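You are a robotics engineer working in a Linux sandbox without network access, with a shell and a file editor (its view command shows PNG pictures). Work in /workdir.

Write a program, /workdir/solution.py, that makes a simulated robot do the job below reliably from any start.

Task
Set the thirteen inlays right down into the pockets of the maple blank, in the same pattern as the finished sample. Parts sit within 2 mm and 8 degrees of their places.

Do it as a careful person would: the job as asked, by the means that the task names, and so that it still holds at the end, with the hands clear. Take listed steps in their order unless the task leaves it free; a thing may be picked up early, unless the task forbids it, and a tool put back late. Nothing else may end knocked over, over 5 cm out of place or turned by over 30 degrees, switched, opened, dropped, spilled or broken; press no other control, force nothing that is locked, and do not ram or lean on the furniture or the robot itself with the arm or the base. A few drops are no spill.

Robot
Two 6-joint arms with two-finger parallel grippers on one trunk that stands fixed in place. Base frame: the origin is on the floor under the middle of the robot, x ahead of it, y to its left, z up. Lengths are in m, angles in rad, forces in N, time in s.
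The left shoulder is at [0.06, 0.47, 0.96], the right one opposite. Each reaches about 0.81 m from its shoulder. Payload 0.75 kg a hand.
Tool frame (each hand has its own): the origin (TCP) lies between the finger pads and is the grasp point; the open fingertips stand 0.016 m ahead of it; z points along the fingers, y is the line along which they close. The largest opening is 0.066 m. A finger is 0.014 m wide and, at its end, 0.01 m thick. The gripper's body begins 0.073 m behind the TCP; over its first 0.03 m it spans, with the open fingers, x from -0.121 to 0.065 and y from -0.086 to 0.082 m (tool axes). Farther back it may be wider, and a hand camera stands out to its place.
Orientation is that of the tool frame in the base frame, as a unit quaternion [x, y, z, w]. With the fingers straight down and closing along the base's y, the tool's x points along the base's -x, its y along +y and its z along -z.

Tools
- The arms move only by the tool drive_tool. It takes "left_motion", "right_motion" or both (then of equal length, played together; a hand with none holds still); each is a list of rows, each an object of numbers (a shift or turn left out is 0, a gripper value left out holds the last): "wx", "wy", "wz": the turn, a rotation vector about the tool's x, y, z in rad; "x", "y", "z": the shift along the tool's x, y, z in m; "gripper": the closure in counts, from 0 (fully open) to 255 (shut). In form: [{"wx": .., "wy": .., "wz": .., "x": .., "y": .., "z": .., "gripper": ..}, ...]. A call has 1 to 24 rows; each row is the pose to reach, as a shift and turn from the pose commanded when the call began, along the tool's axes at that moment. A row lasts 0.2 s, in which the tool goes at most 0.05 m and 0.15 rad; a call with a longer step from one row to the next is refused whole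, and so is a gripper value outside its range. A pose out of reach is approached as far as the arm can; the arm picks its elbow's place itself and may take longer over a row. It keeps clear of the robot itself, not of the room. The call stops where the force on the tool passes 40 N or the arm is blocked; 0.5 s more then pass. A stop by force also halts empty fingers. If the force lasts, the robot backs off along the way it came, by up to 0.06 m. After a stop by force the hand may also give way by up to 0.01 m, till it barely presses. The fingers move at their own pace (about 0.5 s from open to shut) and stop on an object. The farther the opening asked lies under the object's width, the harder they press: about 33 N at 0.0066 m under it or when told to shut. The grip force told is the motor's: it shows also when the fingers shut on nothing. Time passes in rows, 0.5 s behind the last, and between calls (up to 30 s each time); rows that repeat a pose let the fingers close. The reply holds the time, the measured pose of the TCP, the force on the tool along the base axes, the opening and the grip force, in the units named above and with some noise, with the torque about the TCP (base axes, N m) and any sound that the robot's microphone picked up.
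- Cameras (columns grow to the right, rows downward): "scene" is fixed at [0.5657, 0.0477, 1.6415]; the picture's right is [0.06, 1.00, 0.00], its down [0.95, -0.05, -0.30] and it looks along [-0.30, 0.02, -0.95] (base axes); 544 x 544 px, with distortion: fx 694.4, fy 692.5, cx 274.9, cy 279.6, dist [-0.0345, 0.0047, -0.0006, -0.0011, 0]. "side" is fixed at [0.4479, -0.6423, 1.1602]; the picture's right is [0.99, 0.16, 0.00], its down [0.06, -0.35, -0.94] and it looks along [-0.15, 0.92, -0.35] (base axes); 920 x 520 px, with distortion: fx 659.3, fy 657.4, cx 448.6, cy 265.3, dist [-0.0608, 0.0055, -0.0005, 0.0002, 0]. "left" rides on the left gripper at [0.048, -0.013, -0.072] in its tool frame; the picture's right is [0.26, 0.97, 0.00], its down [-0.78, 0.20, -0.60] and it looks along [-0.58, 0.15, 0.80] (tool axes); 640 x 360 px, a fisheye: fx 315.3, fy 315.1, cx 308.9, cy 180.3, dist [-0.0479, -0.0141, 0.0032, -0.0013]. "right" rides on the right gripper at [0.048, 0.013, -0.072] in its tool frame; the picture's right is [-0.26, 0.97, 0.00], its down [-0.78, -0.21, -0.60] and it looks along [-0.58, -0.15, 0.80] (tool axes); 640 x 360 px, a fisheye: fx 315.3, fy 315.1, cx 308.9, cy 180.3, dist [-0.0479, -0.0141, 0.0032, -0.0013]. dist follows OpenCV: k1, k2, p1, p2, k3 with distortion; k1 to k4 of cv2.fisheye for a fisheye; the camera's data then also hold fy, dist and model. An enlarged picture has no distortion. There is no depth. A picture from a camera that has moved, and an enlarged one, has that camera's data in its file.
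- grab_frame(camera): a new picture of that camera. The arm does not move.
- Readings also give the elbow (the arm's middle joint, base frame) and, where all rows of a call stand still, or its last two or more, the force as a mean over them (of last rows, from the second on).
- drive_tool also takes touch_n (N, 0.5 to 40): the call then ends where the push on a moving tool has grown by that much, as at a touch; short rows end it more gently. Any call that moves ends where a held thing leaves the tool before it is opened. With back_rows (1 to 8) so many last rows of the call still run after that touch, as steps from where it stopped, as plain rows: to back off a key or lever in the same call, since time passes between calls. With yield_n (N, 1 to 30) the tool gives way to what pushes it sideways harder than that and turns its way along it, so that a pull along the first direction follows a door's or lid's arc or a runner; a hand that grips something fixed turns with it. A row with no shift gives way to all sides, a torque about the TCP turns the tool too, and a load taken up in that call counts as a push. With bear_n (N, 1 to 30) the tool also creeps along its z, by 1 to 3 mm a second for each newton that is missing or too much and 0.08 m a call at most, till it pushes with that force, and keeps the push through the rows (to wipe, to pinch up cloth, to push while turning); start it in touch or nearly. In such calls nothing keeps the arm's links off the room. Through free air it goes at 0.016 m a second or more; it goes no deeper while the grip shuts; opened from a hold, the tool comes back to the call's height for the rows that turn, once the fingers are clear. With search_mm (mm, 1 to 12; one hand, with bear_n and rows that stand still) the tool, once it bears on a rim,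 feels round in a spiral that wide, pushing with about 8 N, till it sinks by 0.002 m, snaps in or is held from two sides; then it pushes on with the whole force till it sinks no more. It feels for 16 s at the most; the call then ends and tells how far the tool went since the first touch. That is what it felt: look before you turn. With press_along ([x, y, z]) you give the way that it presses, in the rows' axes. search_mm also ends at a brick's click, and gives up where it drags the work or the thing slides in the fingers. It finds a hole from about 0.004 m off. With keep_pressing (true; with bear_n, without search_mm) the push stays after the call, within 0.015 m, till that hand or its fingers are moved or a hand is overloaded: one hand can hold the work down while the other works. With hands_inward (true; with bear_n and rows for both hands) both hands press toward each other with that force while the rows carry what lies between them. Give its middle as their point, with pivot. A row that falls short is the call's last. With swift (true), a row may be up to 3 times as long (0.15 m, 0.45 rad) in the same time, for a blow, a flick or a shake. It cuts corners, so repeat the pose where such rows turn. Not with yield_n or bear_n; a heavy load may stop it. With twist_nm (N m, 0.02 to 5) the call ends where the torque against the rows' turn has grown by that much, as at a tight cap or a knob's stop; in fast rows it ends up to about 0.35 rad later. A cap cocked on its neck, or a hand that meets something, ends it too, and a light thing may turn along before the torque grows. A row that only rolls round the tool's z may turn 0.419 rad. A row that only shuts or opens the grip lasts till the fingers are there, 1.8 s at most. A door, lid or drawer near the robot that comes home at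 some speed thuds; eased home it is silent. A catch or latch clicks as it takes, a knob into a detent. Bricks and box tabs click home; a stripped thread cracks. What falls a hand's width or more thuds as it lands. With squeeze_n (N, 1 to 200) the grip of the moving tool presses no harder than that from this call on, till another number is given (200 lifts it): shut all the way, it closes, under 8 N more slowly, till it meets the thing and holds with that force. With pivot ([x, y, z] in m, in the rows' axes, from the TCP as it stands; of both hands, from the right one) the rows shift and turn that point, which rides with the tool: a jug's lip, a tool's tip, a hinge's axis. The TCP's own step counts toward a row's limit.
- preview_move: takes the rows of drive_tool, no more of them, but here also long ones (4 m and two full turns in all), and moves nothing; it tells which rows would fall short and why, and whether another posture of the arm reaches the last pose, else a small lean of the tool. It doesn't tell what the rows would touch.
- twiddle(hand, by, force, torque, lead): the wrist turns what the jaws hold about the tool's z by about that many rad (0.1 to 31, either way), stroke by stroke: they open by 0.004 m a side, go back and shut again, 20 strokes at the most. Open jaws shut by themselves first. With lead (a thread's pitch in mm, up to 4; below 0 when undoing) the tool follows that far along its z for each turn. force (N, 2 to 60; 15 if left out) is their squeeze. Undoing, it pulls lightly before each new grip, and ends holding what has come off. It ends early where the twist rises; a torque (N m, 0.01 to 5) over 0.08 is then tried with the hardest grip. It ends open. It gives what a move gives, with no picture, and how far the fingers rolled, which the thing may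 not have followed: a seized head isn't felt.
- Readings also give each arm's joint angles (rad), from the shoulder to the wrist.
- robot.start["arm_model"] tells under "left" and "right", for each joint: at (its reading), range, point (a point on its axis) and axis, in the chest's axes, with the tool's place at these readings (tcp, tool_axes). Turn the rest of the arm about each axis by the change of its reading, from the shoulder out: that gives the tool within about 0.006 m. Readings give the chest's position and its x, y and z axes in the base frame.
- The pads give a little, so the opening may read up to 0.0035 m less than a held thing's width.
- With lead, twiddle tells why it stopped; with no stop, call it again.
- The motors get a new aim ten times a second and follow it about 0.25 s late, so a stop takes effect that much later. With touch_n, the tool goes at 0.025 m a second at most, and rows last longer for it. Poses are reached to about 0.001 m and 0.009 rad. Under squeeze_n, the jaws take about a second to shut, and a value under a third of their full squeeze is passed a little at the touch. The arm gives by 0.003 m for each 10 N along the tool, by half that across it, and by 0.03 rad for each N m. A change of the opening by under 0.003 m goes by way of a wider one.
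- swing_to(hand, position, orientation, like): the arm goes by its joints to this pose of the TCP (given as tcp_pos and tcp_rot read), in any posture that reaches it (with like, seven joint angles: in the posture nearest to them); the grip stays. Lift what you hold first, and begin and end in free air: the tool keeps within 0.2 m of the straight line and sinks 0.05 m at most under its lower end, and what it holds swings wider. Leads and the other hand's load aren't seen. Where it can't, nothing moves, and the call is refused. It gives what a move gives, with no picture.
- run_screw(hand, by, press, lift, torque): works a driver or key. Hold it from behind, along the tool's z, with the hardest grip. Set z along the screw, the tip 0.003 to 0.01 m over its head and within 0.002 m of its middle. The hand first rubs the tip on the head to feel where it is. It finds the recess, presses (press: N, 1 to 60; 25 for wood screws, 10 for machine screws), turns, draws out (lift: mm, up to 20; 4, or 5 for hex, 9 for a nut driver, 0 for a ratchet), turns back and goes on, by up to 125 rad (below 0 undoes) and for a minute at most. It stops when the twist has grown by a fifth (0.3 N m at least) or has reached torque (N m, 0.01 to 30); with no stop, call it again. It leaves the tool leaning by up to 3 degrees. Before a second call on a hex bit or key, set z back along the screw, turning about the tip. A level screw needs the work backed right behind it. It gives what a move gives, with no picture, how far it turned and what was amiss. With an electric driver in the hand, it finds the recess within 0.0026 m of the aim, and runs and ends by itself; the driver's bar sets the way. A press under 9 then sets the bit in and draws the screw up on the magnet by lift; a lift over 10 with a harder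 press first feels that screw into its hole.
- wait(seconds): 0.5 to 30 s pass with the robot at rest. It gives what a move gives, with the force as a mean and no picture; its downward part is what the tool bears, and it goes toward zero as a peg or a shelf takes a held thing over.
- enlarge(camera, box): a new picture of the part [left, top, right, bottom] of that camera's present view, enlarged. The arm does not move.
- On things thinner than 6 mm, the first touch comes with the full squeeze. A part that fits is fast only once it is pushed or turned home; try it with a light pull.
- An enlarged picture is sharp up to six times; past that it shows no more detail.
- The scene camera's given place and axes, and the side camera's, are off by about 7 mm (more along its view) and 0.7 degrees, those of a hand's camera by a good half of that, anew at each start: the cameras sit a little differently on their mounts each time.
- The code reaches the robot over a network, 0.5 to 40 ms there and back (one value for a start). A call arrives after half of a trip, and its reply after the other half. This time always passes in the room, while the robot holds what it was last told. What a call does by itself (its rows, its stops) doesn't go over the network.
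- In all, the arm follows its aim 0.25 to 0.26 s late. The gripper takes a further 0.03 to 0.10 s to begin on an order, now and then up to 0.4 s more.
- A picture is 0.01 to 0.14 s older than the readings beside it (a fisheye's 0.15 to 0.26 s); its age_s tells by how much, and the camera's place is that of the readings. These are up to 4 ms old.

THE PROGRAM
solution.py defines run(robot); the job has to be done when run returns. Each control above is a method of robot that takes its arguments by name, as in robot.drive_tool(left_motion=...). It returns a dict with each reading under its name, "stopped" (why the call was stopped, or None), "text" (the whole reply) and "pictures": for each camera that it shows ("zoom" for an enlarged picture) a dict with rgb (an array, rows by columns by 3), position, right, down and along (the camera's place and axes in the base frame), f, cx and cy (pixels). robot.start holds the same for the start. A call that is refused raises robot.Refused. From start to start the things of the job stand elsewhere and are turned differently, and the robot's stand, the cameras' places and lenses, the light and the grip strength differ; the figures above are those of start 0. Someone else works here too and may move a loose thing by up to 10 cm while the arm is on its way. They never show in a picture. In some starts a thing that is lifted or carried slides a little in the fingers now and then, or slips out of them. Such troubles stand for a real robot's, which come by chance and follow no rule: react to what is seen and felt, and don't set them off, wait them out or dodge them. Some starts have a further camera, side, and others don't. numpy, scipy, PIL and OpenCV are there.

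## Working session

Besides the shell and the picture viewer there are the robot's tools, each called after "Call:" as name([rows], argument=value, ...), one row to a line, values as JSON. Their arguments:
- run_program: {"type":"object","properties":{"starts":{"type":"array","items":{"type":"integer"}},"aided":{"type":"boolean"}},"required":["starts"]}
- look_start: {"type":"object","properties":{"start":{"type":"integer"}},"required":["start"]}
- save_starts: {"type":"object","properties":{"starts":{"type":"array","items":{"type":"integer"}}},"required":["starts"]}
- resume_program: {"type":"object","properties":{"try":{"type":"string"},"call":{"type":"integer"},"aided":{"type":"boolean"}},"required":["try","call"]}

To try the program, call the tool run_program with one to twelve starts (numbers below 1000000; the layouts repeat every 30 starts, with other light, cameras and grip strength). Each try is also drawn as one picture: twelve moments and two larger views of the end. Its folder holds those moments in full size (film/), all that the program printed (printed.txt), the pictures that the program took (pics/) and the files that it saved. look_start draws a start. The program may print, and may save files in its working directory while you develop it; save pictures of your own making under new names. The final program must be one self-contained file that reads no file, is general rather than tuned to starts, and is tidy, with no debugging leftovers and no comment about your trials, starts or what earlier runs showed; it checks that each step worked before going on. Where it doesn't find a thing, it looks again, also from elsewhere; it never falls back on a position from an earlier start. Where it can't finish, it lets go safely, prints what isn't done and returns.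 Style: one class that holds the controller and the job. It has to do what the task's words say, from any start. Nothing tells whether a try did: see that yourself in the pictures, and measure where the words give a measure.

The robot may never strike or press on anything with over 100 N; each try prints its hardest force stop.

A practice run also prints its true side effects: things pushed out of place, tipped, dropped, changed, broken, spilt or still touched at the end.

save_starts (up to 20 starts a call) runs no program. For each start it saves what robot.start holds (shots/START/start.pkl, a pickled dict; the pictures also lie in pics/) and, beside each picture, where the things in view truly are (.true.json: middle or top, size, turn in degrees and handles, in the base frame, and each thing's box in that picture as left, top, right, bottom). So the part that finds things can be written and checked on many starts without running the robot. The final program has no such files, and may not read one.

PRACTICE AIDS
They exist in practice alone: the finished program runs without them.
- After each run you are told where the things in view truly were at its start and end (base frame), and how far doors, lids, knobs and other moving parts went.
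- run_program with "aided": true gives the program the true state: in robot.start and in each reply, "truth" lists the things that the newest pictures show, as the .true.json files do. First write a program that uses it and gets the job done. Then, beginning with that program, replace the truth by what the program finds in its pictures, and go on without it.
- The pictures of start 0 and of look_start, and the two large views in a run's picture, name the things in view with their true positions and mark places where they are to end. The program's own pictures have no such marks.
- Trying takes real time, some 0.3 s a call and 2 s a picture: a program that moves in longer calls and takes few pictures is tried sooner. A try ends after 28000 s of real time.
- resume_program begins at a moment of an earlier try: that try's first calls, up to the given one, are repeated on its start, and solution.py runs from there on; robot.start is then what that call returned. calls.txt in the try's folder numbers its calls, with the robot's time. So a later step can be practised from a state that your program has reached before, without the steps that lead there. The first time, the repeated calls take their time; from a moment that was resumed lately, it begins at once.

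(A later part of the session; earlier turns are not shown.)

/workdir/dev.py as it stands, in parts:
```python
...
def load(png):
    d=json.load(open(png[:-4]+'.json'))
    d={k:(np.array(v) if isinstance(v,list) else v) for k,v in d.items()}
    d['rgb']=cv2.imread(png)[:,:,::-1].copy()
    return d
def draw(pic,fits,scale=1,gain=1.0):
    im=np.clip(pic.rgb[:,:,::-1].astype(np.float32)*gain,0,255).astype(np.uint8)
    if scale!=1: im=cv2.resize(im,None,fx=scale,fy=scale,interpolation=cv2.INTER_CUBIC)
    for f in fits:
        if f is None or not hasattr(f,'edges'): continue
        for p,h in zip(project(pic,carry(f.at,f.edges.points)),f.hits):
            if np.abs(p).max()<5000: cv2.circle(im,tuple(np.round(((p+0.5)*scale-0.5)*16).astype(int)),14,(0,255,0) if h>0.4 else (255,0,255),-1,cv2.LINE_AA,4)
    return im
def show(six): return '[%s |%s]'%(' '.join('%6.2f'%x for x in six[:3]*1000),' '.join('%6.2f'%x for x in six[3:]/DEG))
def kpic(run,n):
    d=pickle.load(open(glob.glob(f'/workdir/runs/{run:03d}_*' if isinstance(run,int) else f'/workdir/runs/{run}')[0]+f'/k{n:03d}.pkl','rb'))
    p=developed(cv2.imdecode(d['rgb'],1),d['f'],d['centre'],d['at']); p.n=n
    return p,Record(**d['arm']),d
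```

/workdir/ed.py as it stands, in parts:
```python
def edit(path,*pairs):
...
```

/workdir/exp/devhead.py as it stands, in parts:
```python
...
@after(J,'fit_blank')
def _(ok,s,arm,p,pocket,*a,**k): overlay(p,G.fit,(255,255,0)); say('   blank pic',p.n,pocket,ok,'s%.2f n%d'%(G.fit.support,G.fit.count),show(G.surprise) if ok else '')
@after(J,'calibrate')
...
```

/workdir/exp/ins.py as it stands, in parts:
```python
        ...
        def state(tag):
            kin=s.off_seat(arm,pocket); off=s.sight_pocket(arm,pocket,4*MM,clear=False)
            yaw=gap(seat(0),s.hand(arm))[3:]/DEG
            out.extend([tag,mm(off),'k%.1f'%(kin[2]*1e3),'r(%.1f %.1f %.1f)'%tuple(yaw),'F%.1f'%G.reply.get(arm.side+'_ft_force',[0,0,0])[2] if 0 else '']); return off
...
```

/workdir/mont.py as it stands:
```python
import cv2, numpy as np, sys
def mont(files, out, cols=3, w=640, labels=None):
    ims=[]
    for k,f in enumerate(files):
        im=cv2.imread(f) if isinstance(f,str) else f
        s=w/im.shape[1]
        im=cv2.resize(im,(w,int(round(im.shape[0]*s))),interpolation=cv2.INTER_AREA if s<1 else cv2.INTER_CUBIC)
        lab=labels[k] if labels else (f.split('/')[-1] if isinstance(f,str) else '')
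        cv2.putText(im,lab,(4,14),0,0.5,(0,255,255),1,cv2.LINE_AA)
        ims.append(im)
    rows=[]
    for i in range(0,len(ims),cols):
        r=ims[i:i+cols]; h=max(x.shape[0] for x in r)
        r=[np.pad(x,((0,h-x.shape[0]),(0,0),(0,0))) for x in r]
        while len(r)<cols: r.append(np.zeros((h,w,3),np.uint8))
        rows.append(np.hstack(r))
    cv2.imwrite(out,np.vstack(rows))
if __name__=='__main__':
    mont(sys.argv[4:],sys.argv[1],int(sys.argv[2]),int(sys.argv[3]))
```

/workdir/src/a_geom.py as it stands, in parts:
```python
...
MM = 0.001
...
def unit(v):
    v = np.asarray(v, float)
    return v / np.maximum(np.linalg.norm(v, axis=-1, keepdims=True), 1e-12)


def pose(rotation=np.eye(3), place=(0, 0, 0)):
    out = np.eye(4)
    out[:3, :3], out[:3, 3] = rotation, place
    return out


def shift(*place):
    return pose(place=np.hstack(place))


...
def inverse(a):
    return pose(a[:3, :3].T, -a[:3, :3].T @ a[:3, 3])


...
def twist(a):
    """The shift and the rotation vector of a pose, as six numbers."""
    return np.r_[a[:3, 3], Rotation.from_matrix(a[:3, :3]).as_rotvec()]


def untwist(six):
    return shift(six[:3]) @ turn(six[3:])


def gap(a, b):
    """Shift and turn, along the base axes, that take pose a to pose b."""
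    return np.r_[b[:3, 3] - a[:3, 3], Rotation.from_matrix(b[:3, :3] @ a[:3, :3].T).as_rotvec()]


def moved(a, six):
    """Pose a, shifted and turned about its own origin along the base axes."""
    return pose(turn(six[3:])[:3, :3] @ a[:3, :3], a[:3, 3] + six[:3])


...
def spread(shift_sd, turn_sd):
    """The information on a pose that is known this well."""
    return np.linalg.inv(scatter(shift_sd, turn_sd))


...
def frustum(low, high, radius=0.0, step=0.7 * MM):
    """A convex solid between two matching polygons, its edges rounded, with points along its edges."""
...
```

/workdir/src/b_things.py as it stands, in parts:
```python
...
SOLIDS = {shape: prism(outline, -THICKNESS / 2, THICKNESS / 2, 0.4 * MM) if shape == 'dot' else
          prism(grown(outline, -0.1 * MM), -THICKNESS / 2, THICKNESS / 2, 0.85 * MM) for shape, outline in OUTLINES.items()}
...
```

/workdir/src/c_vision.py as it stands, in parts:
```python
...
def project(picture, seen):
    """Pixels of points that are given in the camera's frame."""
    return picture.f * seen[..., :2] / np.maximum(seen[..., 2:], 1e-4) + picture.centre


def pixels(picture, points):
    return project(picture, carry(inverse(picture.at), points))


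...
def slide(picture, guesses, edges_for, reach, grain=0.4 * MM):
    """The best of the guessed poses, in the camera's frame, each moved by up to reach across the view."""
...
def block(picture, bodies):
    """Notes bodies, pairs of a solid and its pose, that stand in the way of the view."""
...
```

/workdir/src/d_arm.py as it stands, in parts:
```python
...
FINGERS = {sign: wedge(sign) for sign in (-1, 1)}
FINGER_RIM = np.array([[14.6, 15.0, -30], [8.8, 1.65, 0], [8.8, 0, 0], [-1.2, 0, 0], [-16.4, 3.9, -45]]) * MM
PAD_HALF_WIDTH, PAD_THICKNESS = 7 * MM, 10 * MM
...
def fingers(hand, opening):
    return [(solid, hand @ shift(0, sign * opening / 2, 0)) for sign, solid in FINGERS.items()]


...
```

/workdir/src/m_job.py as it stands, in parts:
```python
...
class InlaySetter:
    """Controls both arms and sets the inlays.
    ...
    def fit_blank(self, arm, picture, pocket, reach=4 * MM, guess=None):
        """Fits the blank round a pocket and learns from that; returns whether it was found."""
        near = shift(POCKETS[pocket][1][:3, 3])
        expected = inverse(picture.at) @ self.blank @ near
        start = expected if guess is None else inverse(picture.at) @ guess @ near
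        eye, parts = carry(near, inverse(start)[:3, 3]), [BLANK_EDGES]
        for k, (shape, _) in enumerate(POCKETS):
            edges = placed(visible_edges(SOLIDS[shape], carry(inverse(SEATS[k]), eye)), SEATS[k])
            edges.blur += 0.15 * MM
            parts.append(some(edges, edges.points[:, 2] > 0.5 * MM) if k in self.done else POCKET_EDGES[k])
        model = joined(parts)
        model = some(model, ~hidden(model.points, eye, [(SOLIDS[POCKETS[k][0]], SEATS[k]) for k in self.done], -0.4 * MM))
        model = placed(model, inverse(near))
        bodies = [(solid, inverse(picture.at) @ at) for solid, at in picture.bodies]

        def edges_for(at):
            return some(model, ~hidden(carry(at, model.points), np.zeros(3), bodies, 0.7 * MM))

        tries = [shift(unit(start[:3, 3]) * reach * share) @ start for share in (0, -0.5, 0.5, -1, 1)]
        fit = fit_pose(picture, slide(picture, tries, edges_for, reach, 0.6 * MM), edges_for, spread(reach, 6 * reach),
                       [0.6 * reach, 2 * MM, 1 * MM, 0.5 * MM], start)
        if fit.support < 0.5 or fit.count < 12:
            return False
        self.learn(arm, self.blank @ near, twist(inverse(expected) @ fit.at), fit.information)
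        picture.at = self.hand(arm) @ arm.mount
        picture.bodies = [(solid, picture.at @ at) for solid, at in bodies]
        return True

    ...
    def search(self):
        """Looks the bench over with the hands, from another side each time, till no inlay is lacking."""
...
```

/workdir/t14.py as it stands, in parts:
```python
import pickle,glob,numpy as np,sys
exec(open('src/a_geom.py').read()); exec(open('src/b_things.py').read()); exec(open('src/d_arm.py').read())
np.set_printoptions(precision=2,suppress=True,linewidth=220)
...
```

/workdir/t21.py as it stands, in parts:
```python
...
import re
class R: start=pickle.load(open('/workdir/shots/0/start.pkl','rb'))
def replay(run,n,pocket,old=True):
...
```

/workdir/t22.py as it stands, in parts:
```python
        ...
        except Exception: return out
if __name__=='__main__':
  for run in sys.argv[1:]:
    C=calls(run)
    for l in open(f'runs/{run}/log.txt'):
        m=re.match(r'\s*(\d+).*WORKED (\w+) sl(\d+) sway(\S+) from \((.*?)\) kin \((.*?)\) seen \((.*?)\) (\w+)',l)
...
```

View /tmp/m.png

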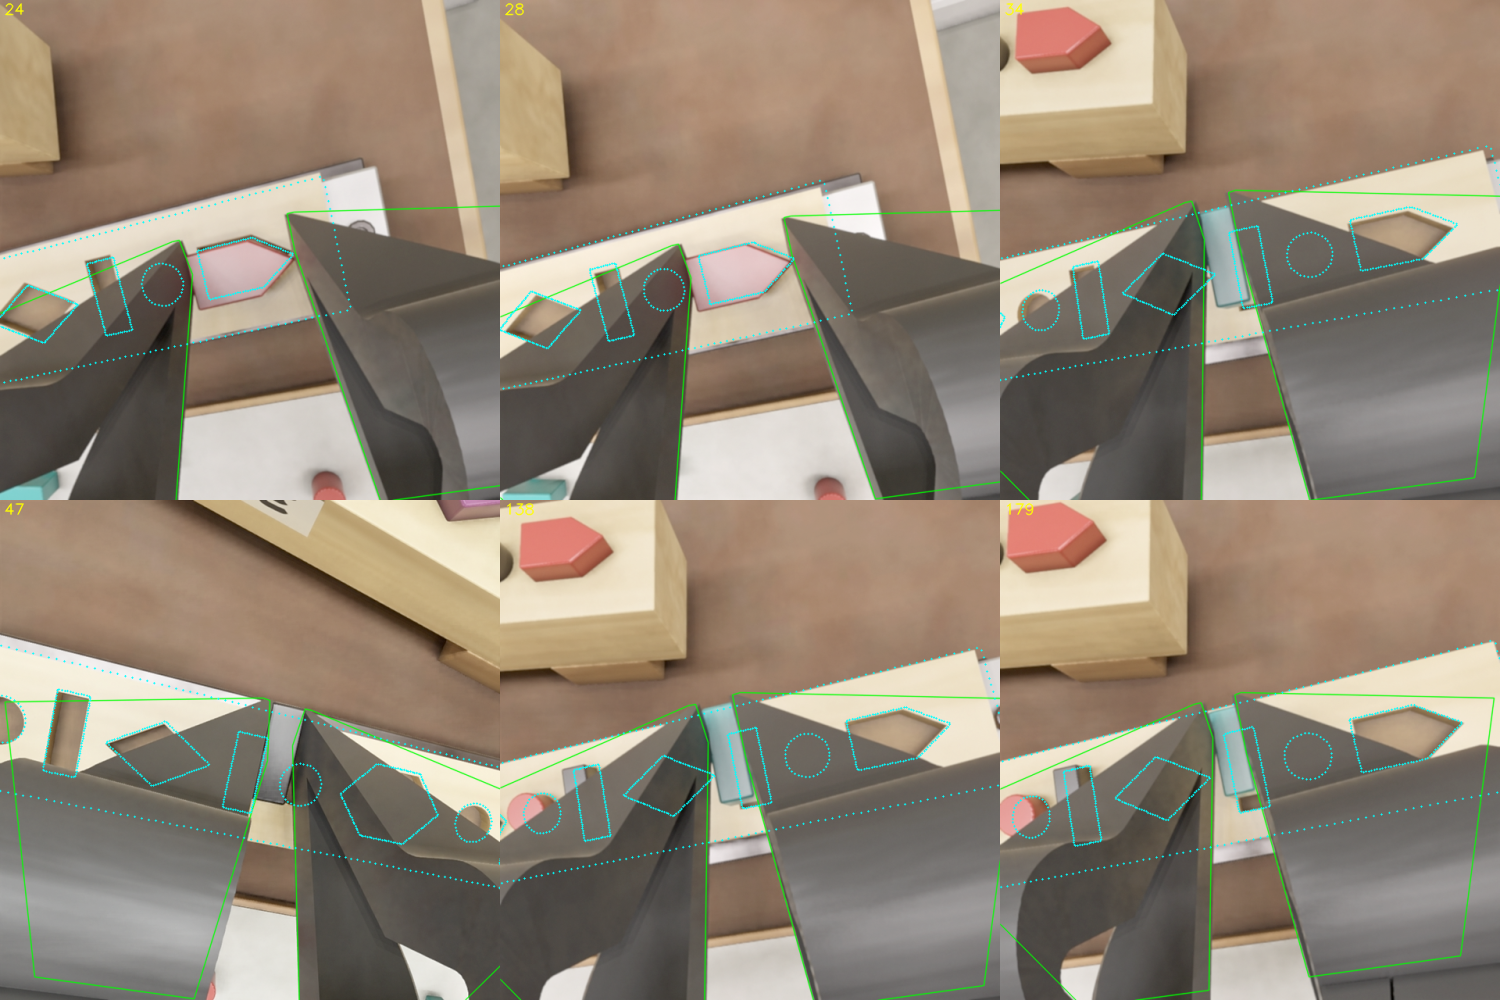

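```bash
cd /workdir && cat > t24.py <<'E'
from dev import *
# mean silhouette of the fingers in a fixed virtual camera, by side and opening
import collections
groups=collections.defaultdict(list)
for run in ('019_start33','019_start31','019_start45'):
  for f in sorted(glob.glob(f'runs/{run}/k*.pkl')):
    n=int(f[-7:-4]); d=pickle.load(open(f,'rb')); a=d['arm']
    if not a or not a.get('held') or d['f']>700: continue
    groups[(run,a['side'],round(a['held'].width*1e3))].append(n)
for k,v in groups.items(): print(k,len(v))
ims=[];names=[]
for key in sorted(groups,key=lambda k:-len(groups[k]))[:6]:
    acc=[]
    for n in groups[key]:
        p,a,d=kpic(key[0],n); 
        # virtual camera: at the mount position, fixed axes
        V=pose(a.mount[:3,:3],a.mount[:3,3]); 
        u,v=np.meshgrid(np.arange(800.),np.arange(600.)); ray=np.stack([(u-400)/520,(v-200)/520,u*0+1],-1)
        q=project(p,ray); im=cv2.remap(p.rgb,q.astype(np.float32),None,cv2.INTER_LINEAR).astype(np.float32); im[im.sum(-1)==0]=np.nan; acc.append(im)
    m=np.nan_to_num(np.nanpercentile(np.array(acc[::max(1,len(acc)//12)]),85,axis=0)); ims.append((255*(m/255)**.7).astype(np.uint8)[:,:,::-1].copy()); names.append(str(key))
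    pickle.dump((ims[-1],a),open('/tmp/f%d.pkl'%len(ims),'wb'))
cv2.imwrite('/tmp/m.png',cv2.vconcat([cv2.hconcat(ims[i:i+2]) for i in (0,2)])); print(names)
E
python3 t24.py 2>&1 | grep -v -i warn
```

```text
  return fnb._ureduce(a,
('019_start33', 'right', 26) 32
('019_start33', 'right', 8) 18
('019_start33', 'left', 8) 14
('019_start33', 'left', 22) 19
('019_start33', 'left', 12) 19
('019_start33', 'left', 14) 9
('019_start33', 'right', 12) 23
('019_start33', 'left', 25) 14
('019_start33', 'left', 15) 3
('019_start33', 'right', 15) 8
('019_start31', 'right', 14) 7
('019_start31', 'right', 8) 32
('019_start31', 'right', 12) 23
('019_start31', 'left', 8) 22
('019_start31', 'left', 15) 29
('019_start31', 'left', 12) 28
('019_start31', 'left', 14) 6
('019_start31', 'right', 15) 31
('019_start31', 'left', 25) 3
('019_start45', 'right', 14) 9
('019_start45', 'left', 8) 24
('019_start45', 'left', 12) 24
('019_start45', 'left', 14) 15
('019_start45', 'left', 15) 6
('019_start45', 'right', 8) 63
('019_start45', 'right', 12) 10
('019_start45', 'left', 22) 16
('019_start45', 'right', 15) 19
["('019_start45', 'right', 8)", "('019_start33', 'right', 26)", "('019_start31', 'right', 8)", "('019_start31', 'right', 15)", "('019_start31', 'left', 15)", "('019_start31', 'left', 12)"]
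```

View /tmp/m.png

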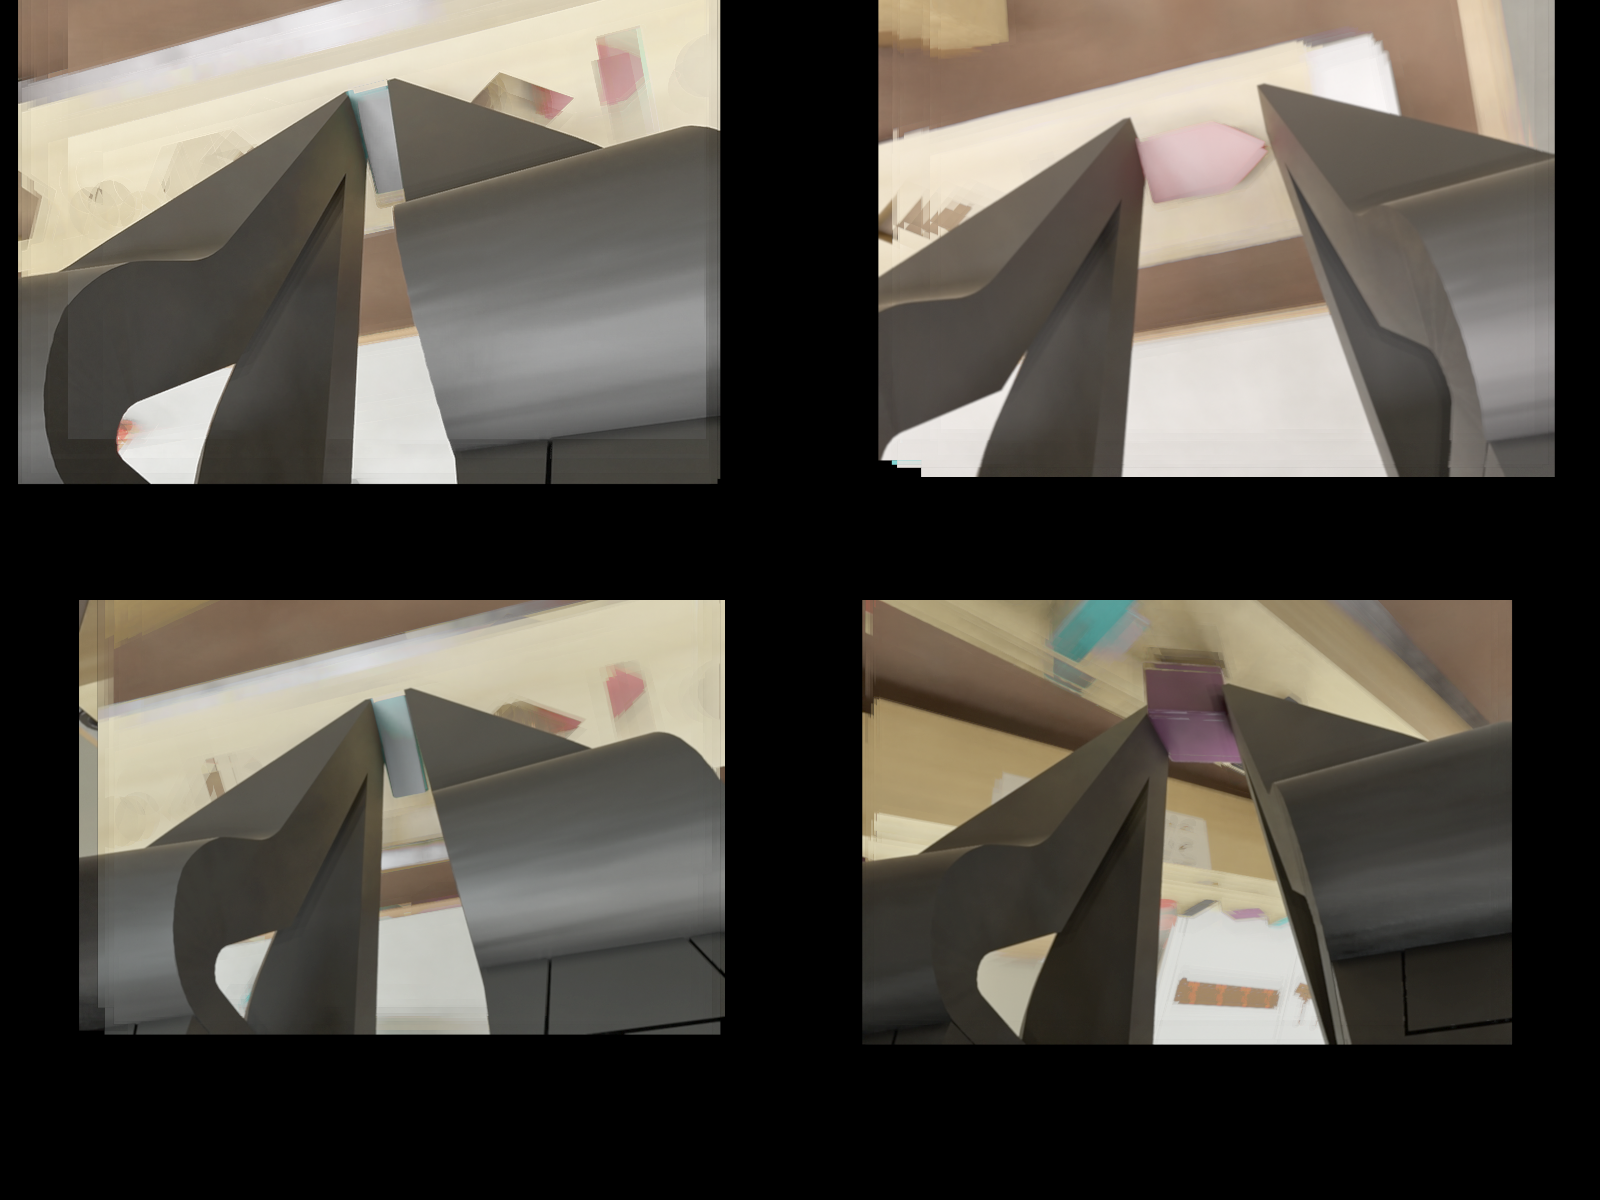

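```bash
cd /workdir && cat > t25.py <<'E'
from dev import *
def ray(a,u,v,z):
    r=a.mount[:3,:3]@[(u-400)/520,(v-200)/520,1]; return (a.mount[:3,3]+r*(z*1e-3-a.mount[2,3])/r[2])*1e3
for k,pts in ((1,[(400,205),(600,150),(690,127),(60,272),(215,255),(457,480),(352,480)]),(2,[(560,212),(750,157),(80,310)]),(3,[(435,190),(655,132),(160,245)]),(4,[(478,182),(710,122),(150,250)])):
    im,a=pickle.load(open('/tmp/f%d.pkl'%k,'rb')); print(k,a.held.width,a.mount[:3,3])
    for u,v in pts: print('  ',u,v,*[ray(a,u,v,z).round(1) for z in (-35,-42,-50)])
def wedge(sign):
    def ring_(x0,x1,y0,y1,z): return np.array([[x1,y0,z],[x1,y1,z],[x0,y1,z],[x0,y0,z]])*MM*[1,sign,1]
    return [frustum(ring_(-1.2,8.8,0,1.65,0),ring_(-16.4,17.5,3.9,21.7,-45),step=3*MM),frustum(ring_(-16,16,3.5,80,-42),ring_(-25,25,4.5,80,-62),step=3*MM)]
ims=[]
for k in (1,2,3,4):
    im,a=pickle.load(open('/tmp/f%d.pkl'%k,'rb')); V=Record(f=520,centre=np.array([400,200.]),at=a.mount)
    for s in (1,-1):
        for solid in wedge(s):
            cv2.polylines(im,[cv2.convexHull(np.clip(pixels(V,solid.corners+[0,s*(a.held.width+0.2e-3)/2,0]),-1e4,1e4).astype(np.int32))],True,(0,255,0),1,cv2.LINE_AA)
    ims.append(im[:500])
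cv2.imwrite('/tmp/m.png',cv2.vconcat([cv2.hconcat(ims[i:i+2]) for i in (0,2)]))
E
python3 t25.py
```

```text
1 0.008 [ 0.046   0.0154 -0.0894]
   400 205 [  6.1   5.  -35. ] [ 11.3   6.3 -42. ] [ 17.1   7.9 -50. ]
   600 150 [  7.9  30.7 -35. ] [ 12.8  28.7 -42. ] [ 18.4  26.5 -50. ]
   690 127 [  8.4  41.1 -35. ] [ 13.2  37.8 -42. ] [ 18.8  34.  -50. ]
   60 272 [  7.2 -45.7 -35. ] [ 12.2 -37.8 -42. ] [ 17.9 -28.8 -50. ]
   215 255 [  4.4 -22.5 -35. ] [  9.7 -17.6 -42. ] [ 15.8 -12.  -50. ]
   457 480 [-69.4  -2.3 -35. ] [-54.5  -0.1 -42. ] [-37.6   2.6 -50. ]
   352 480 [-63.4 -24.3 -35. ] [-49.3 -19.2 -42. ] [-33.2 -13.4 -50. ]
2 0.026 [ 0.0499  0.0124 -0.0897]
   560 212 [  3.5  22.2 -35. ] [  9.5  20.9 -42. ] [ 16.3  19.5 -50. ]
   750 157 [  6.1  45.5 -35. ] [ 11.7  41.3 -42. ] [ 18.1  36.4 -50. ]
   80 310 [  3.5 -51.  -35. ] [  9.4 -42.9 -42. ] [ 16.2 -33.6 -50. ]
3 0.008 [ 0.0518  0.014  -0.0977]
   435 190 [  7.6   7.7 -35. ] [ 12.5   8.4 -42. ] [ 18.1   9.2 -50. ]
   655 132 [  9.3  38.9 -35. ] [ 14.1  36.1 -42. ] [ 19.5  32.9 -50. ]
   160 245 [  8.3 -37.2 -35. ] [ 13.2 -31.4 -42. ] [ 18.7 -24.9 -50. ]
4 0.0151 [ 0.0518  0.014  -0.0977]
   478 182 [  7.3  14.1 -35. ] [ 12.3  14.1 -42. ] [ 18.   14.1 -50. ]
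   710 122 [  9.  46. -35.] [ 13.8  42.4 -42. ] [ 19.3  38.3 -50. ]
   150 250 [  7.8 -39.3 -35. ] [ 12.7 -33.3 -42. ] [ 18.3 -26.5 -50. ]
```

View /tmp/m.png

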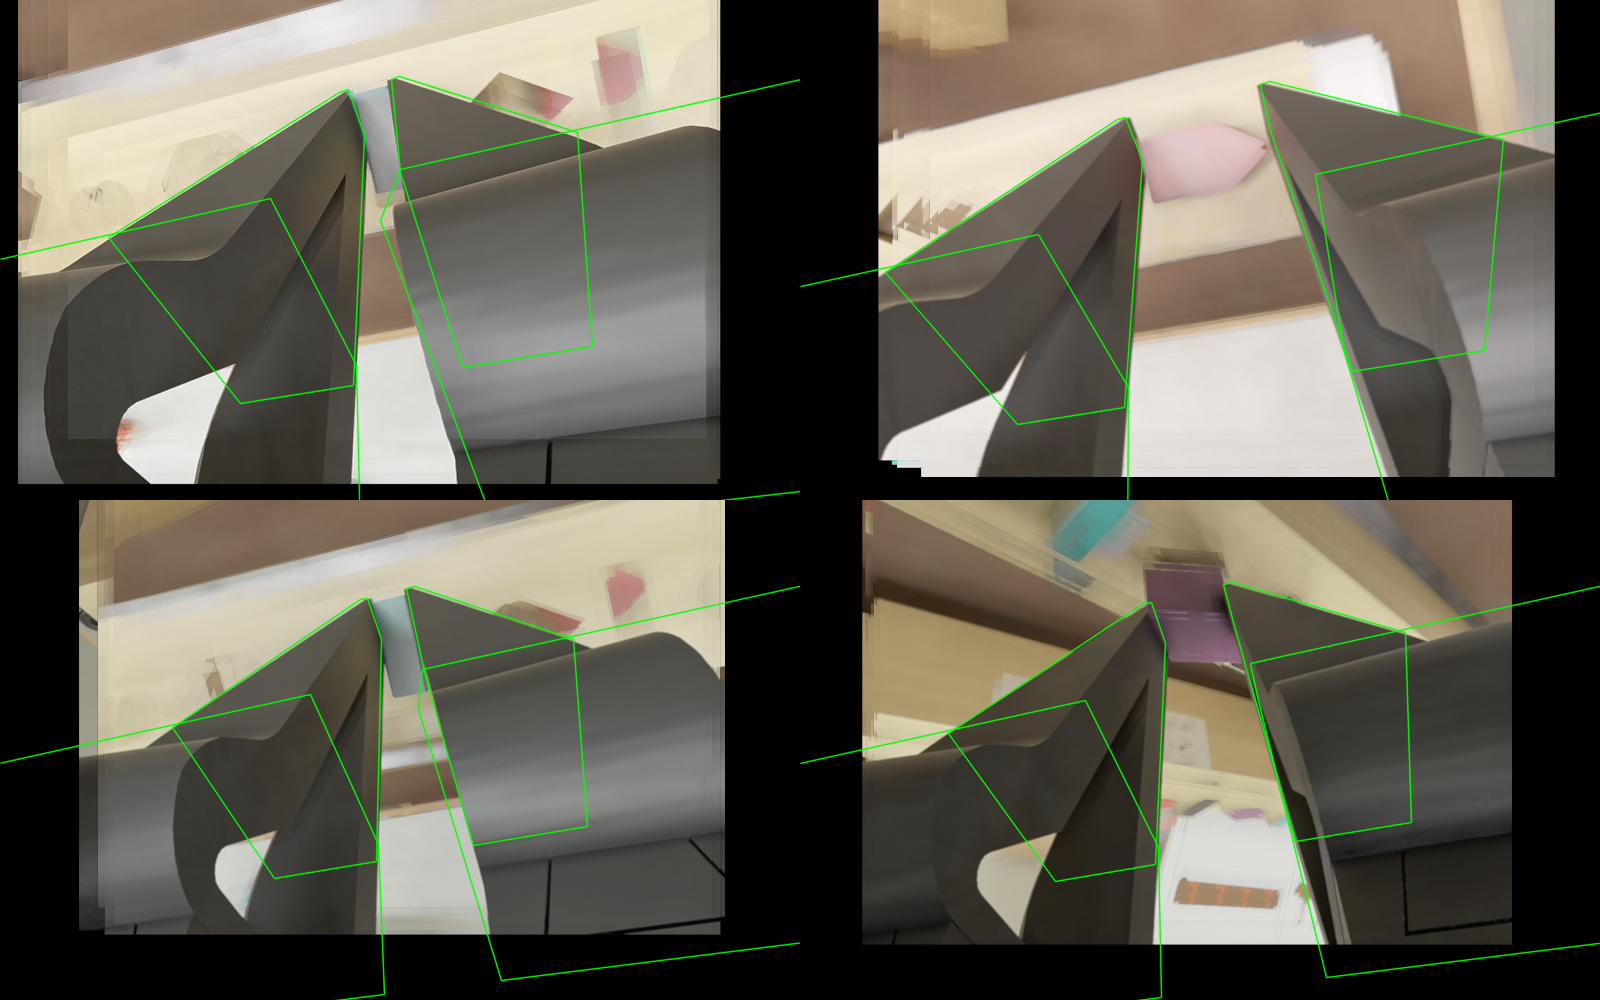

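```bash
cd /workdir && cat > /tmp/e.py <<'E'
from ed import edit
edit('src/d_arm.py', ('def wedge(sign):','FINGER_RIM ='), '''def taper(sign, *ends):
    """A part of a finger, between two sections: each gives its span in x and in y, and its z, in millimetres."""
    return frustum(*(np.array([[x1, y0, z], [x1, y1, z], [x0, y1, z], [x0, y0, z]]) * [MM, sign * MM, MM]
                     for x0, x1, y0, y1, z in ends), step=1.0)


# The fingers as they look; their pads, which are what touches things, are blunter.
FINGER_SECTIONS = [((-1.2, 8.8, 0, 1.65, 0), (-18.1, 18.5, 4.3, 23.9, -50)),
                   ((-18, 19, 3.8, 80, -50), (-34, 25, 5, 80, -70))]
FINGERS = [(sign, taper(sign, *ends)) for sign in (-1, 1) for ends in FINGER_SECTIONS]
''', 'for sign, solid in FINGERS.items()]','for sign, solid in FINGERS]')
E
cat ed.py; PYTHONPATH=. python3 /tmp/e.py; grep -n -A12 "^def taper" src/d_arm.py
cat > t26.py <<'E'
from dev import *
import re
class R: start=pickle.load(open('/workdir/shots/0/start.pkl','rb'))
_fp=fit_pose; LAST=[None]
def fit_pose(*a,**k):
    LAST[0]=_fp(*a,**k); return LAST[0]
import dev; dev.fit_pose=fit_pose
def replay(run,n,pocket,reach=4e-3,nudge=np.zeros(6)):
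    p,a,d=kpic(run,n); j=InlaySetter(R); j.state[24:]=twist(d['blank'])[[0,1,5]]; j.done=set(d['done']); arm=j.arms[a.side]
    arm.mount=a.mount; H=[moved(p.at@inverse(arm.mount),nudge)]; p.at=H[0]@arm.mount; j.hand=lambda arm:H[0]; out=[np.full(6,np.nan)]
    def learn(arm,spot,surprise,info): H[0]=spot@inverse(untwist(surprise))@inverse(spot)@H[0]; out[0]=surprise
    j.learn=learn; block(p,fingers(H[0],a.held.width+0.2e-3 if a.held else a.opening))
    if a.held: block(p,[(SOLIDS[a.held.shape],H[0]@a.held.at)])
    ok=j.fit_blank(arm,p,pocket,reach); return ok,LAST[0],out[0],p,H[0]
if __name__=='__main__':
  run=sys.argv[1]; seen=set(); rng=np.random.default_rng(0)
  for l in open(f'runs/{run}/log.txt'):
    m=re.search(r'blank pic (\d+) (\d+) (\w+) s(\S+) n(\d+) ?(.*)',l)
    if not m or m[1] in seen or int(m[1])<13: continue
    seen.add(m[1]); ok,f,s,p,H=replay(run,int(m[1]),int(m[2]))
    ok2,f2,s2,_,H2=replay(run,int(m[1]),int(m[2]),nudge=np.r_[rng.normal(size=3)*1.5e-3,0,0,0])
    d=np.linalg.norm(H[:3,3]-H2[:3,3])*1e3
    if m[3]=='False' or int(m[5])<30 or d>0.6 or not ok or not ok2: print(m[1],m[2],m[3][0],m[4],m[5],m[6],'=>',ok,'s%.2f n%d'%(f.support,f.count),show(s).replace('  ',' '),ok2,'d%.1f'%d)
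  print(len(seen))
E
python3 t26.py 019_start33
```

```text
def edit(path,*pairs):
    s=open('/workdir/'+path).read()
    for a,b in zip(pairs[::2],pairs[1::2]):
        if isinstance(a,tuple):
            i=s.index(a[0]); k=s.index(a[1],i+1) if a[1] else len(s); s=s[:i]+b+s[k:]
        else:
            assert s.count(a)==1,(s.count(a),a); s=s.replace(a,b)
    open('/workdir/'+path,'w').write(s)
82:def taper(sign, *ends):
83-    """A part of a finger, between two sections: each gives its span in x and in y, and its z, in millimetres."""
84-    return frustum(*(np.array([[x1, y0, z], [x1, y1, z], [x0, y1, z], [x0, y0, z]]) * [MM, sign * MM, MM]
85-                     for x0, x1, y0, y1, z in ends), step=1.0)
86-
87-
88-# The fingers as they look; their pads, which are what touches things, are blunter.
89-FINGER_SECTIONS = [((-1.2, 8.8, 0, 1.65, 0), (-18.1, 18.5, 4.3, 23.9, -50)),
90-                   ((-18, 19, 3.8, 80, -50), (-34, 25, 5, 80, -70))]
91-FINGERS = [(sign, taper(sign, *ends)) for sign in (-1, 1) for ends in FINGER_SECTIONS]
92-FINGER_RIM = np.array([[14.6, 15.0, -30], [8.8, 1.65, 0], [8.8, 0, 0], [-1.2, 0, 0], [-16.4, 3.9, -45]]) * MM
93-PAD_HALF_WIDTH, PAD_THICKNESS = 7 * MM, 10 * MM
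94-CAMERA_MOUNTS = {'left': untwist([0.0484, -0.0127, -0.088, -0.5438, -0.4184, 1.2642]),
28 0 F 0.08 20  => True s0.78 n80 [ -0.64 -0.27 -1.15 | -0.45 -1.11  0.41] True d0.7
34 2 F 0.95 4  => True s0.91 n75 [ -0.79  1.01 -0.22 | 1.16 -0.67  0.17] True d0.0
47 8 F 0.93 5  => True s0.92 n108 [ -0.70  0.19  0.00 | 0.13 -0.38 -0.12] True d0.0
60 10 T 0.88 373 [-0.4 0.5 0.9 |0.1 0.1 -0.2] => True s0.88 n373 [ -0.41  0.50  0.87 | 0.13  0.07 -0.16] True d3.8
62 10 T 0.90 442 [-0.5 -0.7 0.1 |0.1 -0.0 -0.1] => True s0.90 n443 [ -0.52 -0.67  0.12 | 0.08 -0.02 -0.11] True d1.5
65 10 T 0.88 383 [0.4 -0.0 1.3 |0.0 -0.3 -0.1] => True s0.88 n387 [ 0.40 -0.01  1.35 | 0.03 -0.21 -0.08] True d3.1
138 2 F 0.86 5  => True s0.92 n91 [ -0.12  0.64 -0.68 | 1.13 -0.20  0.18] True d0.0
144 0 T 0.97 20 [-0.3 0.7 0.3 |-0.5 -0.5 0.1] => True s0.85 n90 [ -0.04  1.19 -0.13 | -0.77  1.85  0.26] True d0.0
148 0 T 0.76 14 [0.1 0.7 2.0 |-1.0 -0.0 -0.2] => True s0.93 n55 [ 0.02 -0.46  2.22 | -0.25 -1.20 -0.10] True d0.0
154 0 F 0.00 12  => True s0.92 n44 [ -0.32  1.15 -1.35 | 0.19  0.16  0.09] True d0.0
163 8 T 0.96 13 [-0.5 -0.8 0.6 |0.2 -0.5 0.1] => True s0.97 n88 [ -0.49 -1.00  0.61 | 0.45 -0.34  0.14] True d0.0
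164 8 F 0.98 0  => True s0.96 n43 [ -0.13 -0.20  1.44 | 0.96 -1.03  0.06] True d0.0
170 0 T 0.71 28 [0.8 -0.2 7.8 |0.3 1.4 -0.1] => True s0.86 n48 [ -0.35  1.34  1.75 | -1.92  0.41 -0.29] True d0.0
171 0 F 0.00 8  => True s0.93 n58 [ -1.73  0.01 -3.87 | -0.55 -1.03 -0.22] True d3.1
177 2 T 0.98 15 [-1.0 0.8 -1.9 |1.2 0.4 -0.0] => True s0.92 n61 [ -1.00  0.78 -1.97 | 1.16  0.21 -0.12] True d0.0
178 2 T 0.91 24 [-0.1 0.3 -0.0 |0.3 -0.2 0.0] => True s0.92 n115 [ -0.19 -0.23  0.07 | 0.97 -0.14  0.11] True d0.0
179 2 F 0.98 11  => True s0.92 n90 [ -0.08 -0.37 -0.28 | 0.04 -0.29 -0.19] True d0.0
185 8 T 0.90 19 [0.3 0.3 0.0 |0.6 -0.9 0.3] => True s0.96 n117 [ 0.31  0.38 -0.13 | 0.55 -0.39  0.32] True d0.0
217 0 F 0.00 4  => True s0.93 n46 [ -0.53  1.02 -1.62 | -0.21 -0.27 -0.11] True d3.2
223 2 F 0.94 6  => True s0.92 n86 [ -0.99  0.10 -2.49 | 0.97  0.13 -0.17] True d0.0
229 0 F 0.00 1  => True s0.92 n60 [ -0.23  0.43 -1.30 | -0.03 -0.51 -0.02] True d0.0
235 2 T 0.97 12 [-0.6 1.3 -1.0 |1.1 0.2 0.1] => True s0.92 n80 [ -0.69  1.19 -1.13 | 1.04 -0.02 -0.05] True d0.0
236 2 T 0.94 18 [0.5 -0.6 0.5 |0.1 -0.0 -0.1] => True s0.92 n112 [ 0.37 -1.06  0.59 | 0.54 -0.08 -0.04] True d0.0
237 2 F 0.78 5  => True s0.91 n98 [ 0.56 -0.77  0.47 | 0.34 -0.52 -0.09] True d0.0
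243 0 F 0.30 53  => True s0.92 n53 [ -0.35  0.59 -1.37 | -0.28 -0.32 -0.04] True d0.0
245 0 F 0.63 5  => True s0.91 n53 [ 1.13 -0.13 -4.33 | -0.66  0.17  0.11] True d0.0
252 2 F 0.92 5  => True s0.91 n81 [ 0.54  0.66 -1.19 | 0.93 -0.04  0.10] True d0.0
258 0 T 0.89 27 [0.8 1.1 -1.1 |0.9 0.5 0.2] => True s0.91 n74 [ 0.76  1.11 -1.26 | 0.06 -0.16  0.20] True d0.0
259 0 T 0.71 27 [-0.6 0.5 -0.9 |-0.8 -0.4 0.1] => True s0.87 n68 [ -0.61  0.34 -0.97 | -0.57 -0.85  0.16] True d0.0
261 0 T 0.91 37 [-0.7 -0.1 2.3 |0.4 -0.5 0.1] => True s0.89 n78 [ -1.07  0.47 -1.77 | 0.78  0.34  0.29] True d2.8
262 0 T 0.62 15 [-0.8 1.2 -1.7 |-1.7 -0.2 0.6] => True s0.80 n65 [ -0.83 -0.16 -1.19 | -0.89 -1.34  0.66] True d0.1
265 0 T 0.88 38 [0.9 0.9 5.7 |0.2 2.4 0.0] => True s0.91 n72 [ 0.45  1.42 -0.61 | 1.58  0.65  0.38] True d3.7
266 0 F 0.65 10  => True s0.87 n81 [ -1.69  0.58 -3.42 | -0.86  1.53  0.09] True d1.6
272 2 F 0.00 0  => True s0.93 n102 [ -1.77  0.18 -1.03 | 1.16 -0.22  0.21] True d0.0
195
```

```bash
cd /workdir && cat > t27.py <<'E'
from t26 import *
run=sys.argv[1]; ims=[];names=[]; rng=np.random.default_rng(1)
for a in sys.argv[2:]:
    n,k=map(int,a.split(':')); res=[]
    for t in range(6):
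        ok,f,s,p,H=replay(run,n,k,nudge=np.r_[rng.normal(size=3)*1.5e-3*(t>0),0,0,0]); 
        if t==0: H0=H
        print(n,ok,'s%.2f n%d e%.1f'%(f.support,f.count,f.evidence),show(gap(H0,H)))
        res.append((np.linalg.norm(gap(H0,H)[:3]),f,p))
    for d,f,p in (res[0],max(res,key=lambda r:r[0])): ims.append(draw(p,[f],gain=1.2)[100:460]); names.append(str(n))
cv2.imwrite('/tmp/m.png',cv2.vconcat([cv2.hconcat(ims[i:i+2]) for i in range(0,len(ims),2)]))
E
python3 t27.py 019_start33 60:10 171:0 261:0 265:0
```

```text
60 True s0.88 n373 e217.7 [  0.00   0.00   0.00 |  0.00   0.00   0.00]
60 True s0.88 n373 e218.0 [ -0.00   0.00   0.00 |  0.00   0.00   0.00]
60 True s0.88 n373 e218.0 [ -0.00   0.00   0.00 |  0.00  -0.00   0.00]
60 True s0.88 n373 e218.0 [ -0.00   0.00   0.00 |  0.00  -0.00   0.00]
60 True s0.88 n373 e217.7 [ -0.00  -0.00  -0.00 | -0.00  -0.00  -0.00]
60 True s0.88 n373 e217.7 [ -0.00  -0.00  -0.00 | -0.00  -0.00  -0.00]
171 True s0.93 n58 e70.7 [  0.00   0.00   0.00 |  0.00   0.00   0.00]
171 True s0.93 n58 e70.7 [  0.00   0.01   0.01 | -0.01   0.01  -0.00]
171 True s0.92 n58 e70.1 [  0.03   0.09  -0.02 | -0.07   0.09   0.00]
171 True s0.93 n58 e70.7 [  0.00  -0.00  -0.01 |  0.01  -0.00   0.00]
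171 True s0.93 n58 e70.7 [  0.00  -0.01  -0.00 |  0.01   0.00   0.00]
171 True s0.93 n58 e70.7 [  0.01   0.00   0.01 | -0.01   0.02   0.00]
261 True s0.89 n78 e75.5 [  0.00   0.00   0.00 |  0.00   0.00   0.00]
261 True s0.89 n78 e75.5 [  0.00  -0.01  -0.01 |  0.01   0.00   0.00]
261 True s0.89 n78 e75.5 [  0.01  -0.00   0.00 |  0.00   0.01   0.00]
261 True s0.89 n78 e75.5 [  0.00  -0.00  -0.01 |  0.00   0.00   0.00]
261 True s0.89 n77 e75.2 [  0.01   0.01  -0.00 | -0.01   0.03  -0.00]
261 True s0.89 n77 e75.2 [  0.01   0.02  -0.01 | -0.01   0.01  -0.00]
265 True s0.91 n72 e68.4 [  0.00   0.00   0.00 |  0.00   0.00   0.00]
265 True s0.91 n72 e65.8 [  0.07   0.04   0.09 | -0.08   0.18  -0.01]
265 True s0.86 n71 e50.3 [ -0.54  -0.17  -3.82 |  2.31  -0.58  -0.43]
265 True s0.89 n72 e52.6 [ -0.47  -0.03  -3.00 |  1.72  -0.47  -0.43]
265 True s0.86 n71 e50.0 [ -0.56  -0.19  -3.93 |  2.40  -0.66  -0.43]
265 True s0.86 n71 e50.3 [ -0.53  -0.13  -3.68 |  2.20  -0.56  -0.44]
```

View /tmp/m.png

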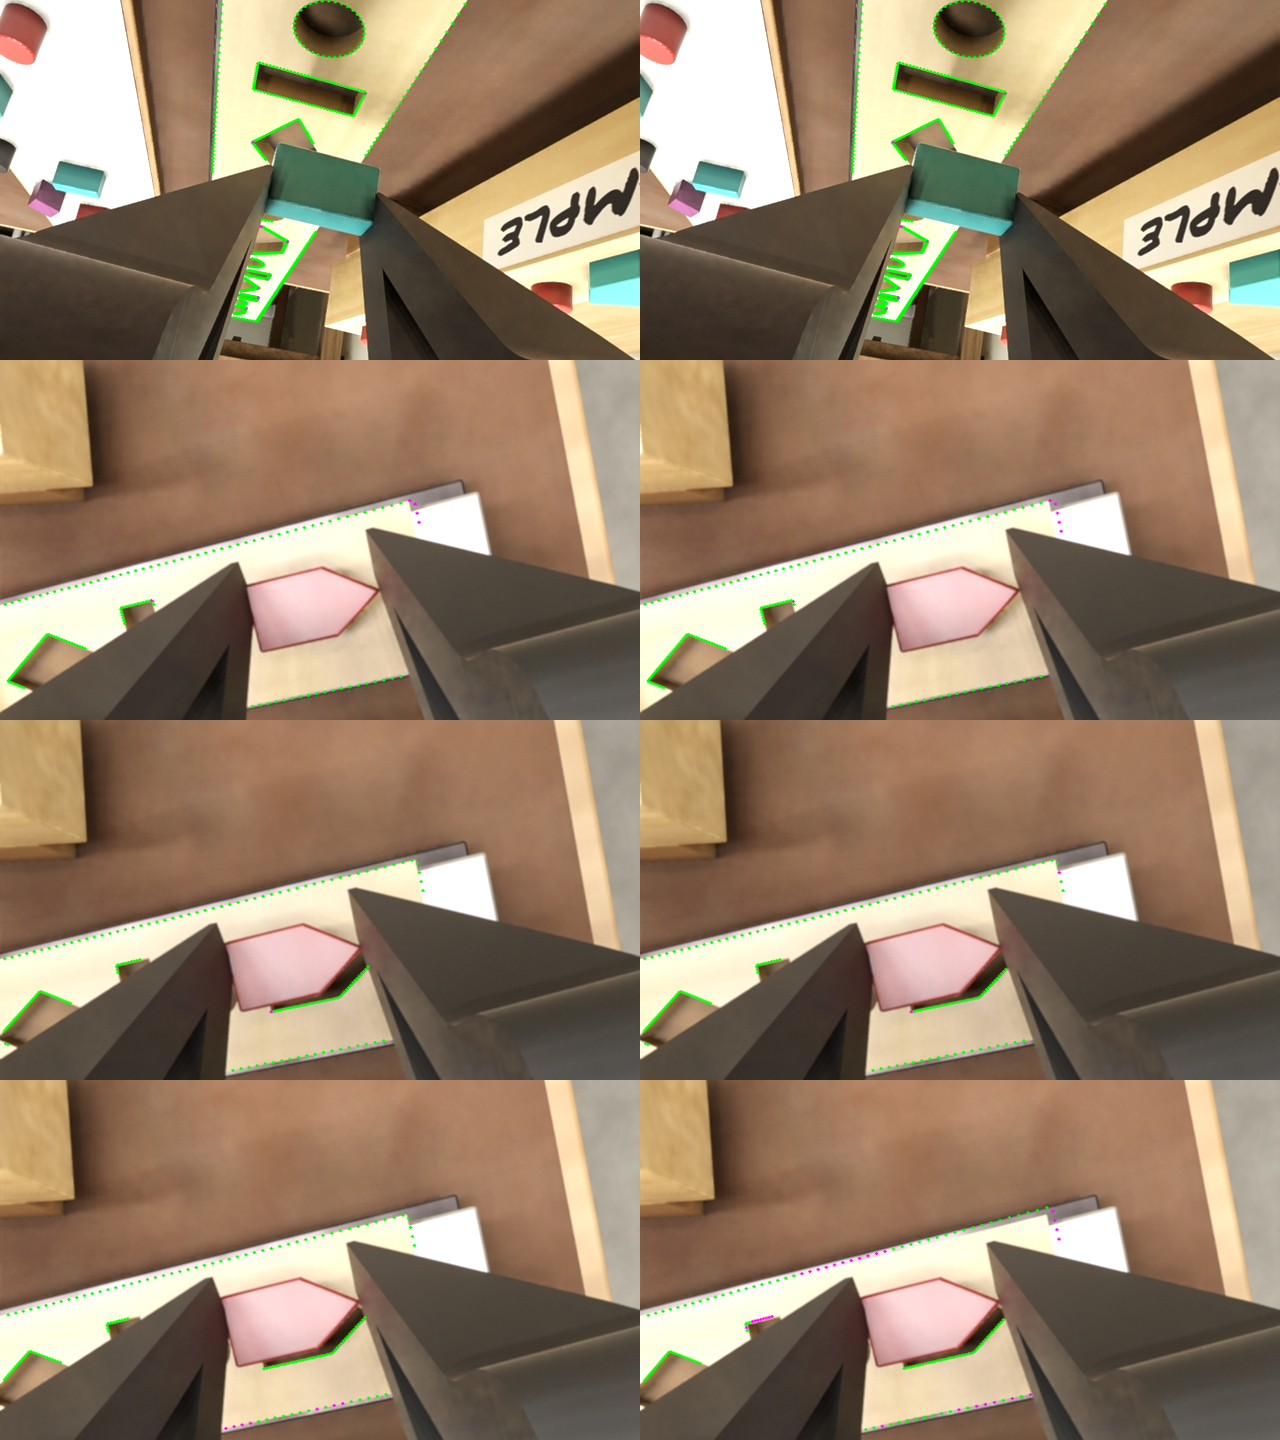

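```bash
cd /workdir && cat > /tmp/e.py <<'E'
from ed import edit
edit('src/m_job.py', ('        tries = [shift(unit(start[:3, 3]) * reach','        if fit.support < 0.5 or fit.count < 12:'), '''        def fitted(share):
            first = slide(picture, [shift(unit(start[:3, 3]) * reach * share) @ start], edges_for, reach, 0.6 * MM)
            return fit_pose(picture, first, edges_for, spread(reach, 6 * reach),
                            [0.6 * reach, 2 * MM, 1 * MM, 0.5 * MM], start)

        fit = fitted(0)
        if fit.count < 200 or fit.support < 0.8:
            fit = max([fit, *map(fitted, (-0.5, 0.5, -1, 1))], key=lambda other: other.evidence)
''')
E
PYTHONPATH=. python3 /tmp/e.py; sed -i 's/^_fp=fit_pose; LAST=\[None\]/_fp=fit_pose; LAST=[None]; ALL=[]/; s/LAST\[0\]=_fp(\*a,\*\*k); return LAST\[0\]/ALL.append(_fp(*a,**k)); LAST[0]=max(ALL,key=lambda f:f.evidence); return ALL[-1]/; s/    ok=j.fit_blank/    ALL.clear(); ok=j.fit_blank/; s/if m\[3\]==.False. or int(m\[5\])<30 or d>0.6/if d>0.5/' t26.py; time python3 t26.py 019_start33; time python3 t26.py 019_start38
```

```text
25 0 T 0.86 72 [0.6 1.3 -1.3 |0.4 -1.6 0.1] => True s0.90 n87 [ -0.09  0.22  2.68 | -1.58 -1.16 -0.26] True d4.5
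171 0 F 0.00 8  => True s0.93 n58 [ -1.73  0.01 -3.88 | -0.55 -1.04 -0.22] True d3.1
217 0 F 0.00 4  => True s0.90 n62 [ -0.81  1.09  1.40 | -2.43  1.21 -0.39] True d3.1
195
192
real	1m13.029s
user	1m12.719s
sys	0m0.472s

real	1m3.260s
user	1m2.998s
sys	0m0.388s
```

```bash
cd /workdir && python3 t27.py 019_start33 25:0 217:0
```

```text
25 True s0.90 n87 e75.9 [  0.00   0.00   0.00 |  0.00   0.00   0.00]
25 True s0.90 n87 e75.8 [  0.00   0.00   0.01 | -0.00   0.01  -0.00]
25 True s0.90 n87 e75.9 [ -0.00   0.00   0.00 | -0.00  -0.01  -0.00]
25 True s0.87 n89 e74.1 [ -0.73  -0.76   4.38 | -2.15  -0.25  -0.49]
25 True s0.90 n87 e75.9 [ -0.00  -0.00  -0.00 |  0.00  -0.00   0.00]
25 True s0.90 n87 e75.8 [  0.00   0.00  -0.01 |  0.00  -0.00   0.00]
217 True s0.90 n62 e65.0 [  0.00   0.00   0.00 |  0.00   0.00   0.00]
217 True s0.94 n47 e64.6 [  0.38   1.16   2.96 | -2.34   1.44  -0.28]
217 True s0.89 n63 e64.5 [  0.01  -0.02   0.04 | -0.00   0.04   0.00]
217 True s0.89 n62 e65.4 [  0.02  -0.02  -0.07 |  0.05   0.02   0.00]
217 True s0.95 n47 e65.5 [  0.51   1.55  -0.21 | -1.04   0.92  -0.02]
217 True s0.94 n47 e64.6 [  0.38   1.16   2.95 | -2.33   1.44  -0.28]
```

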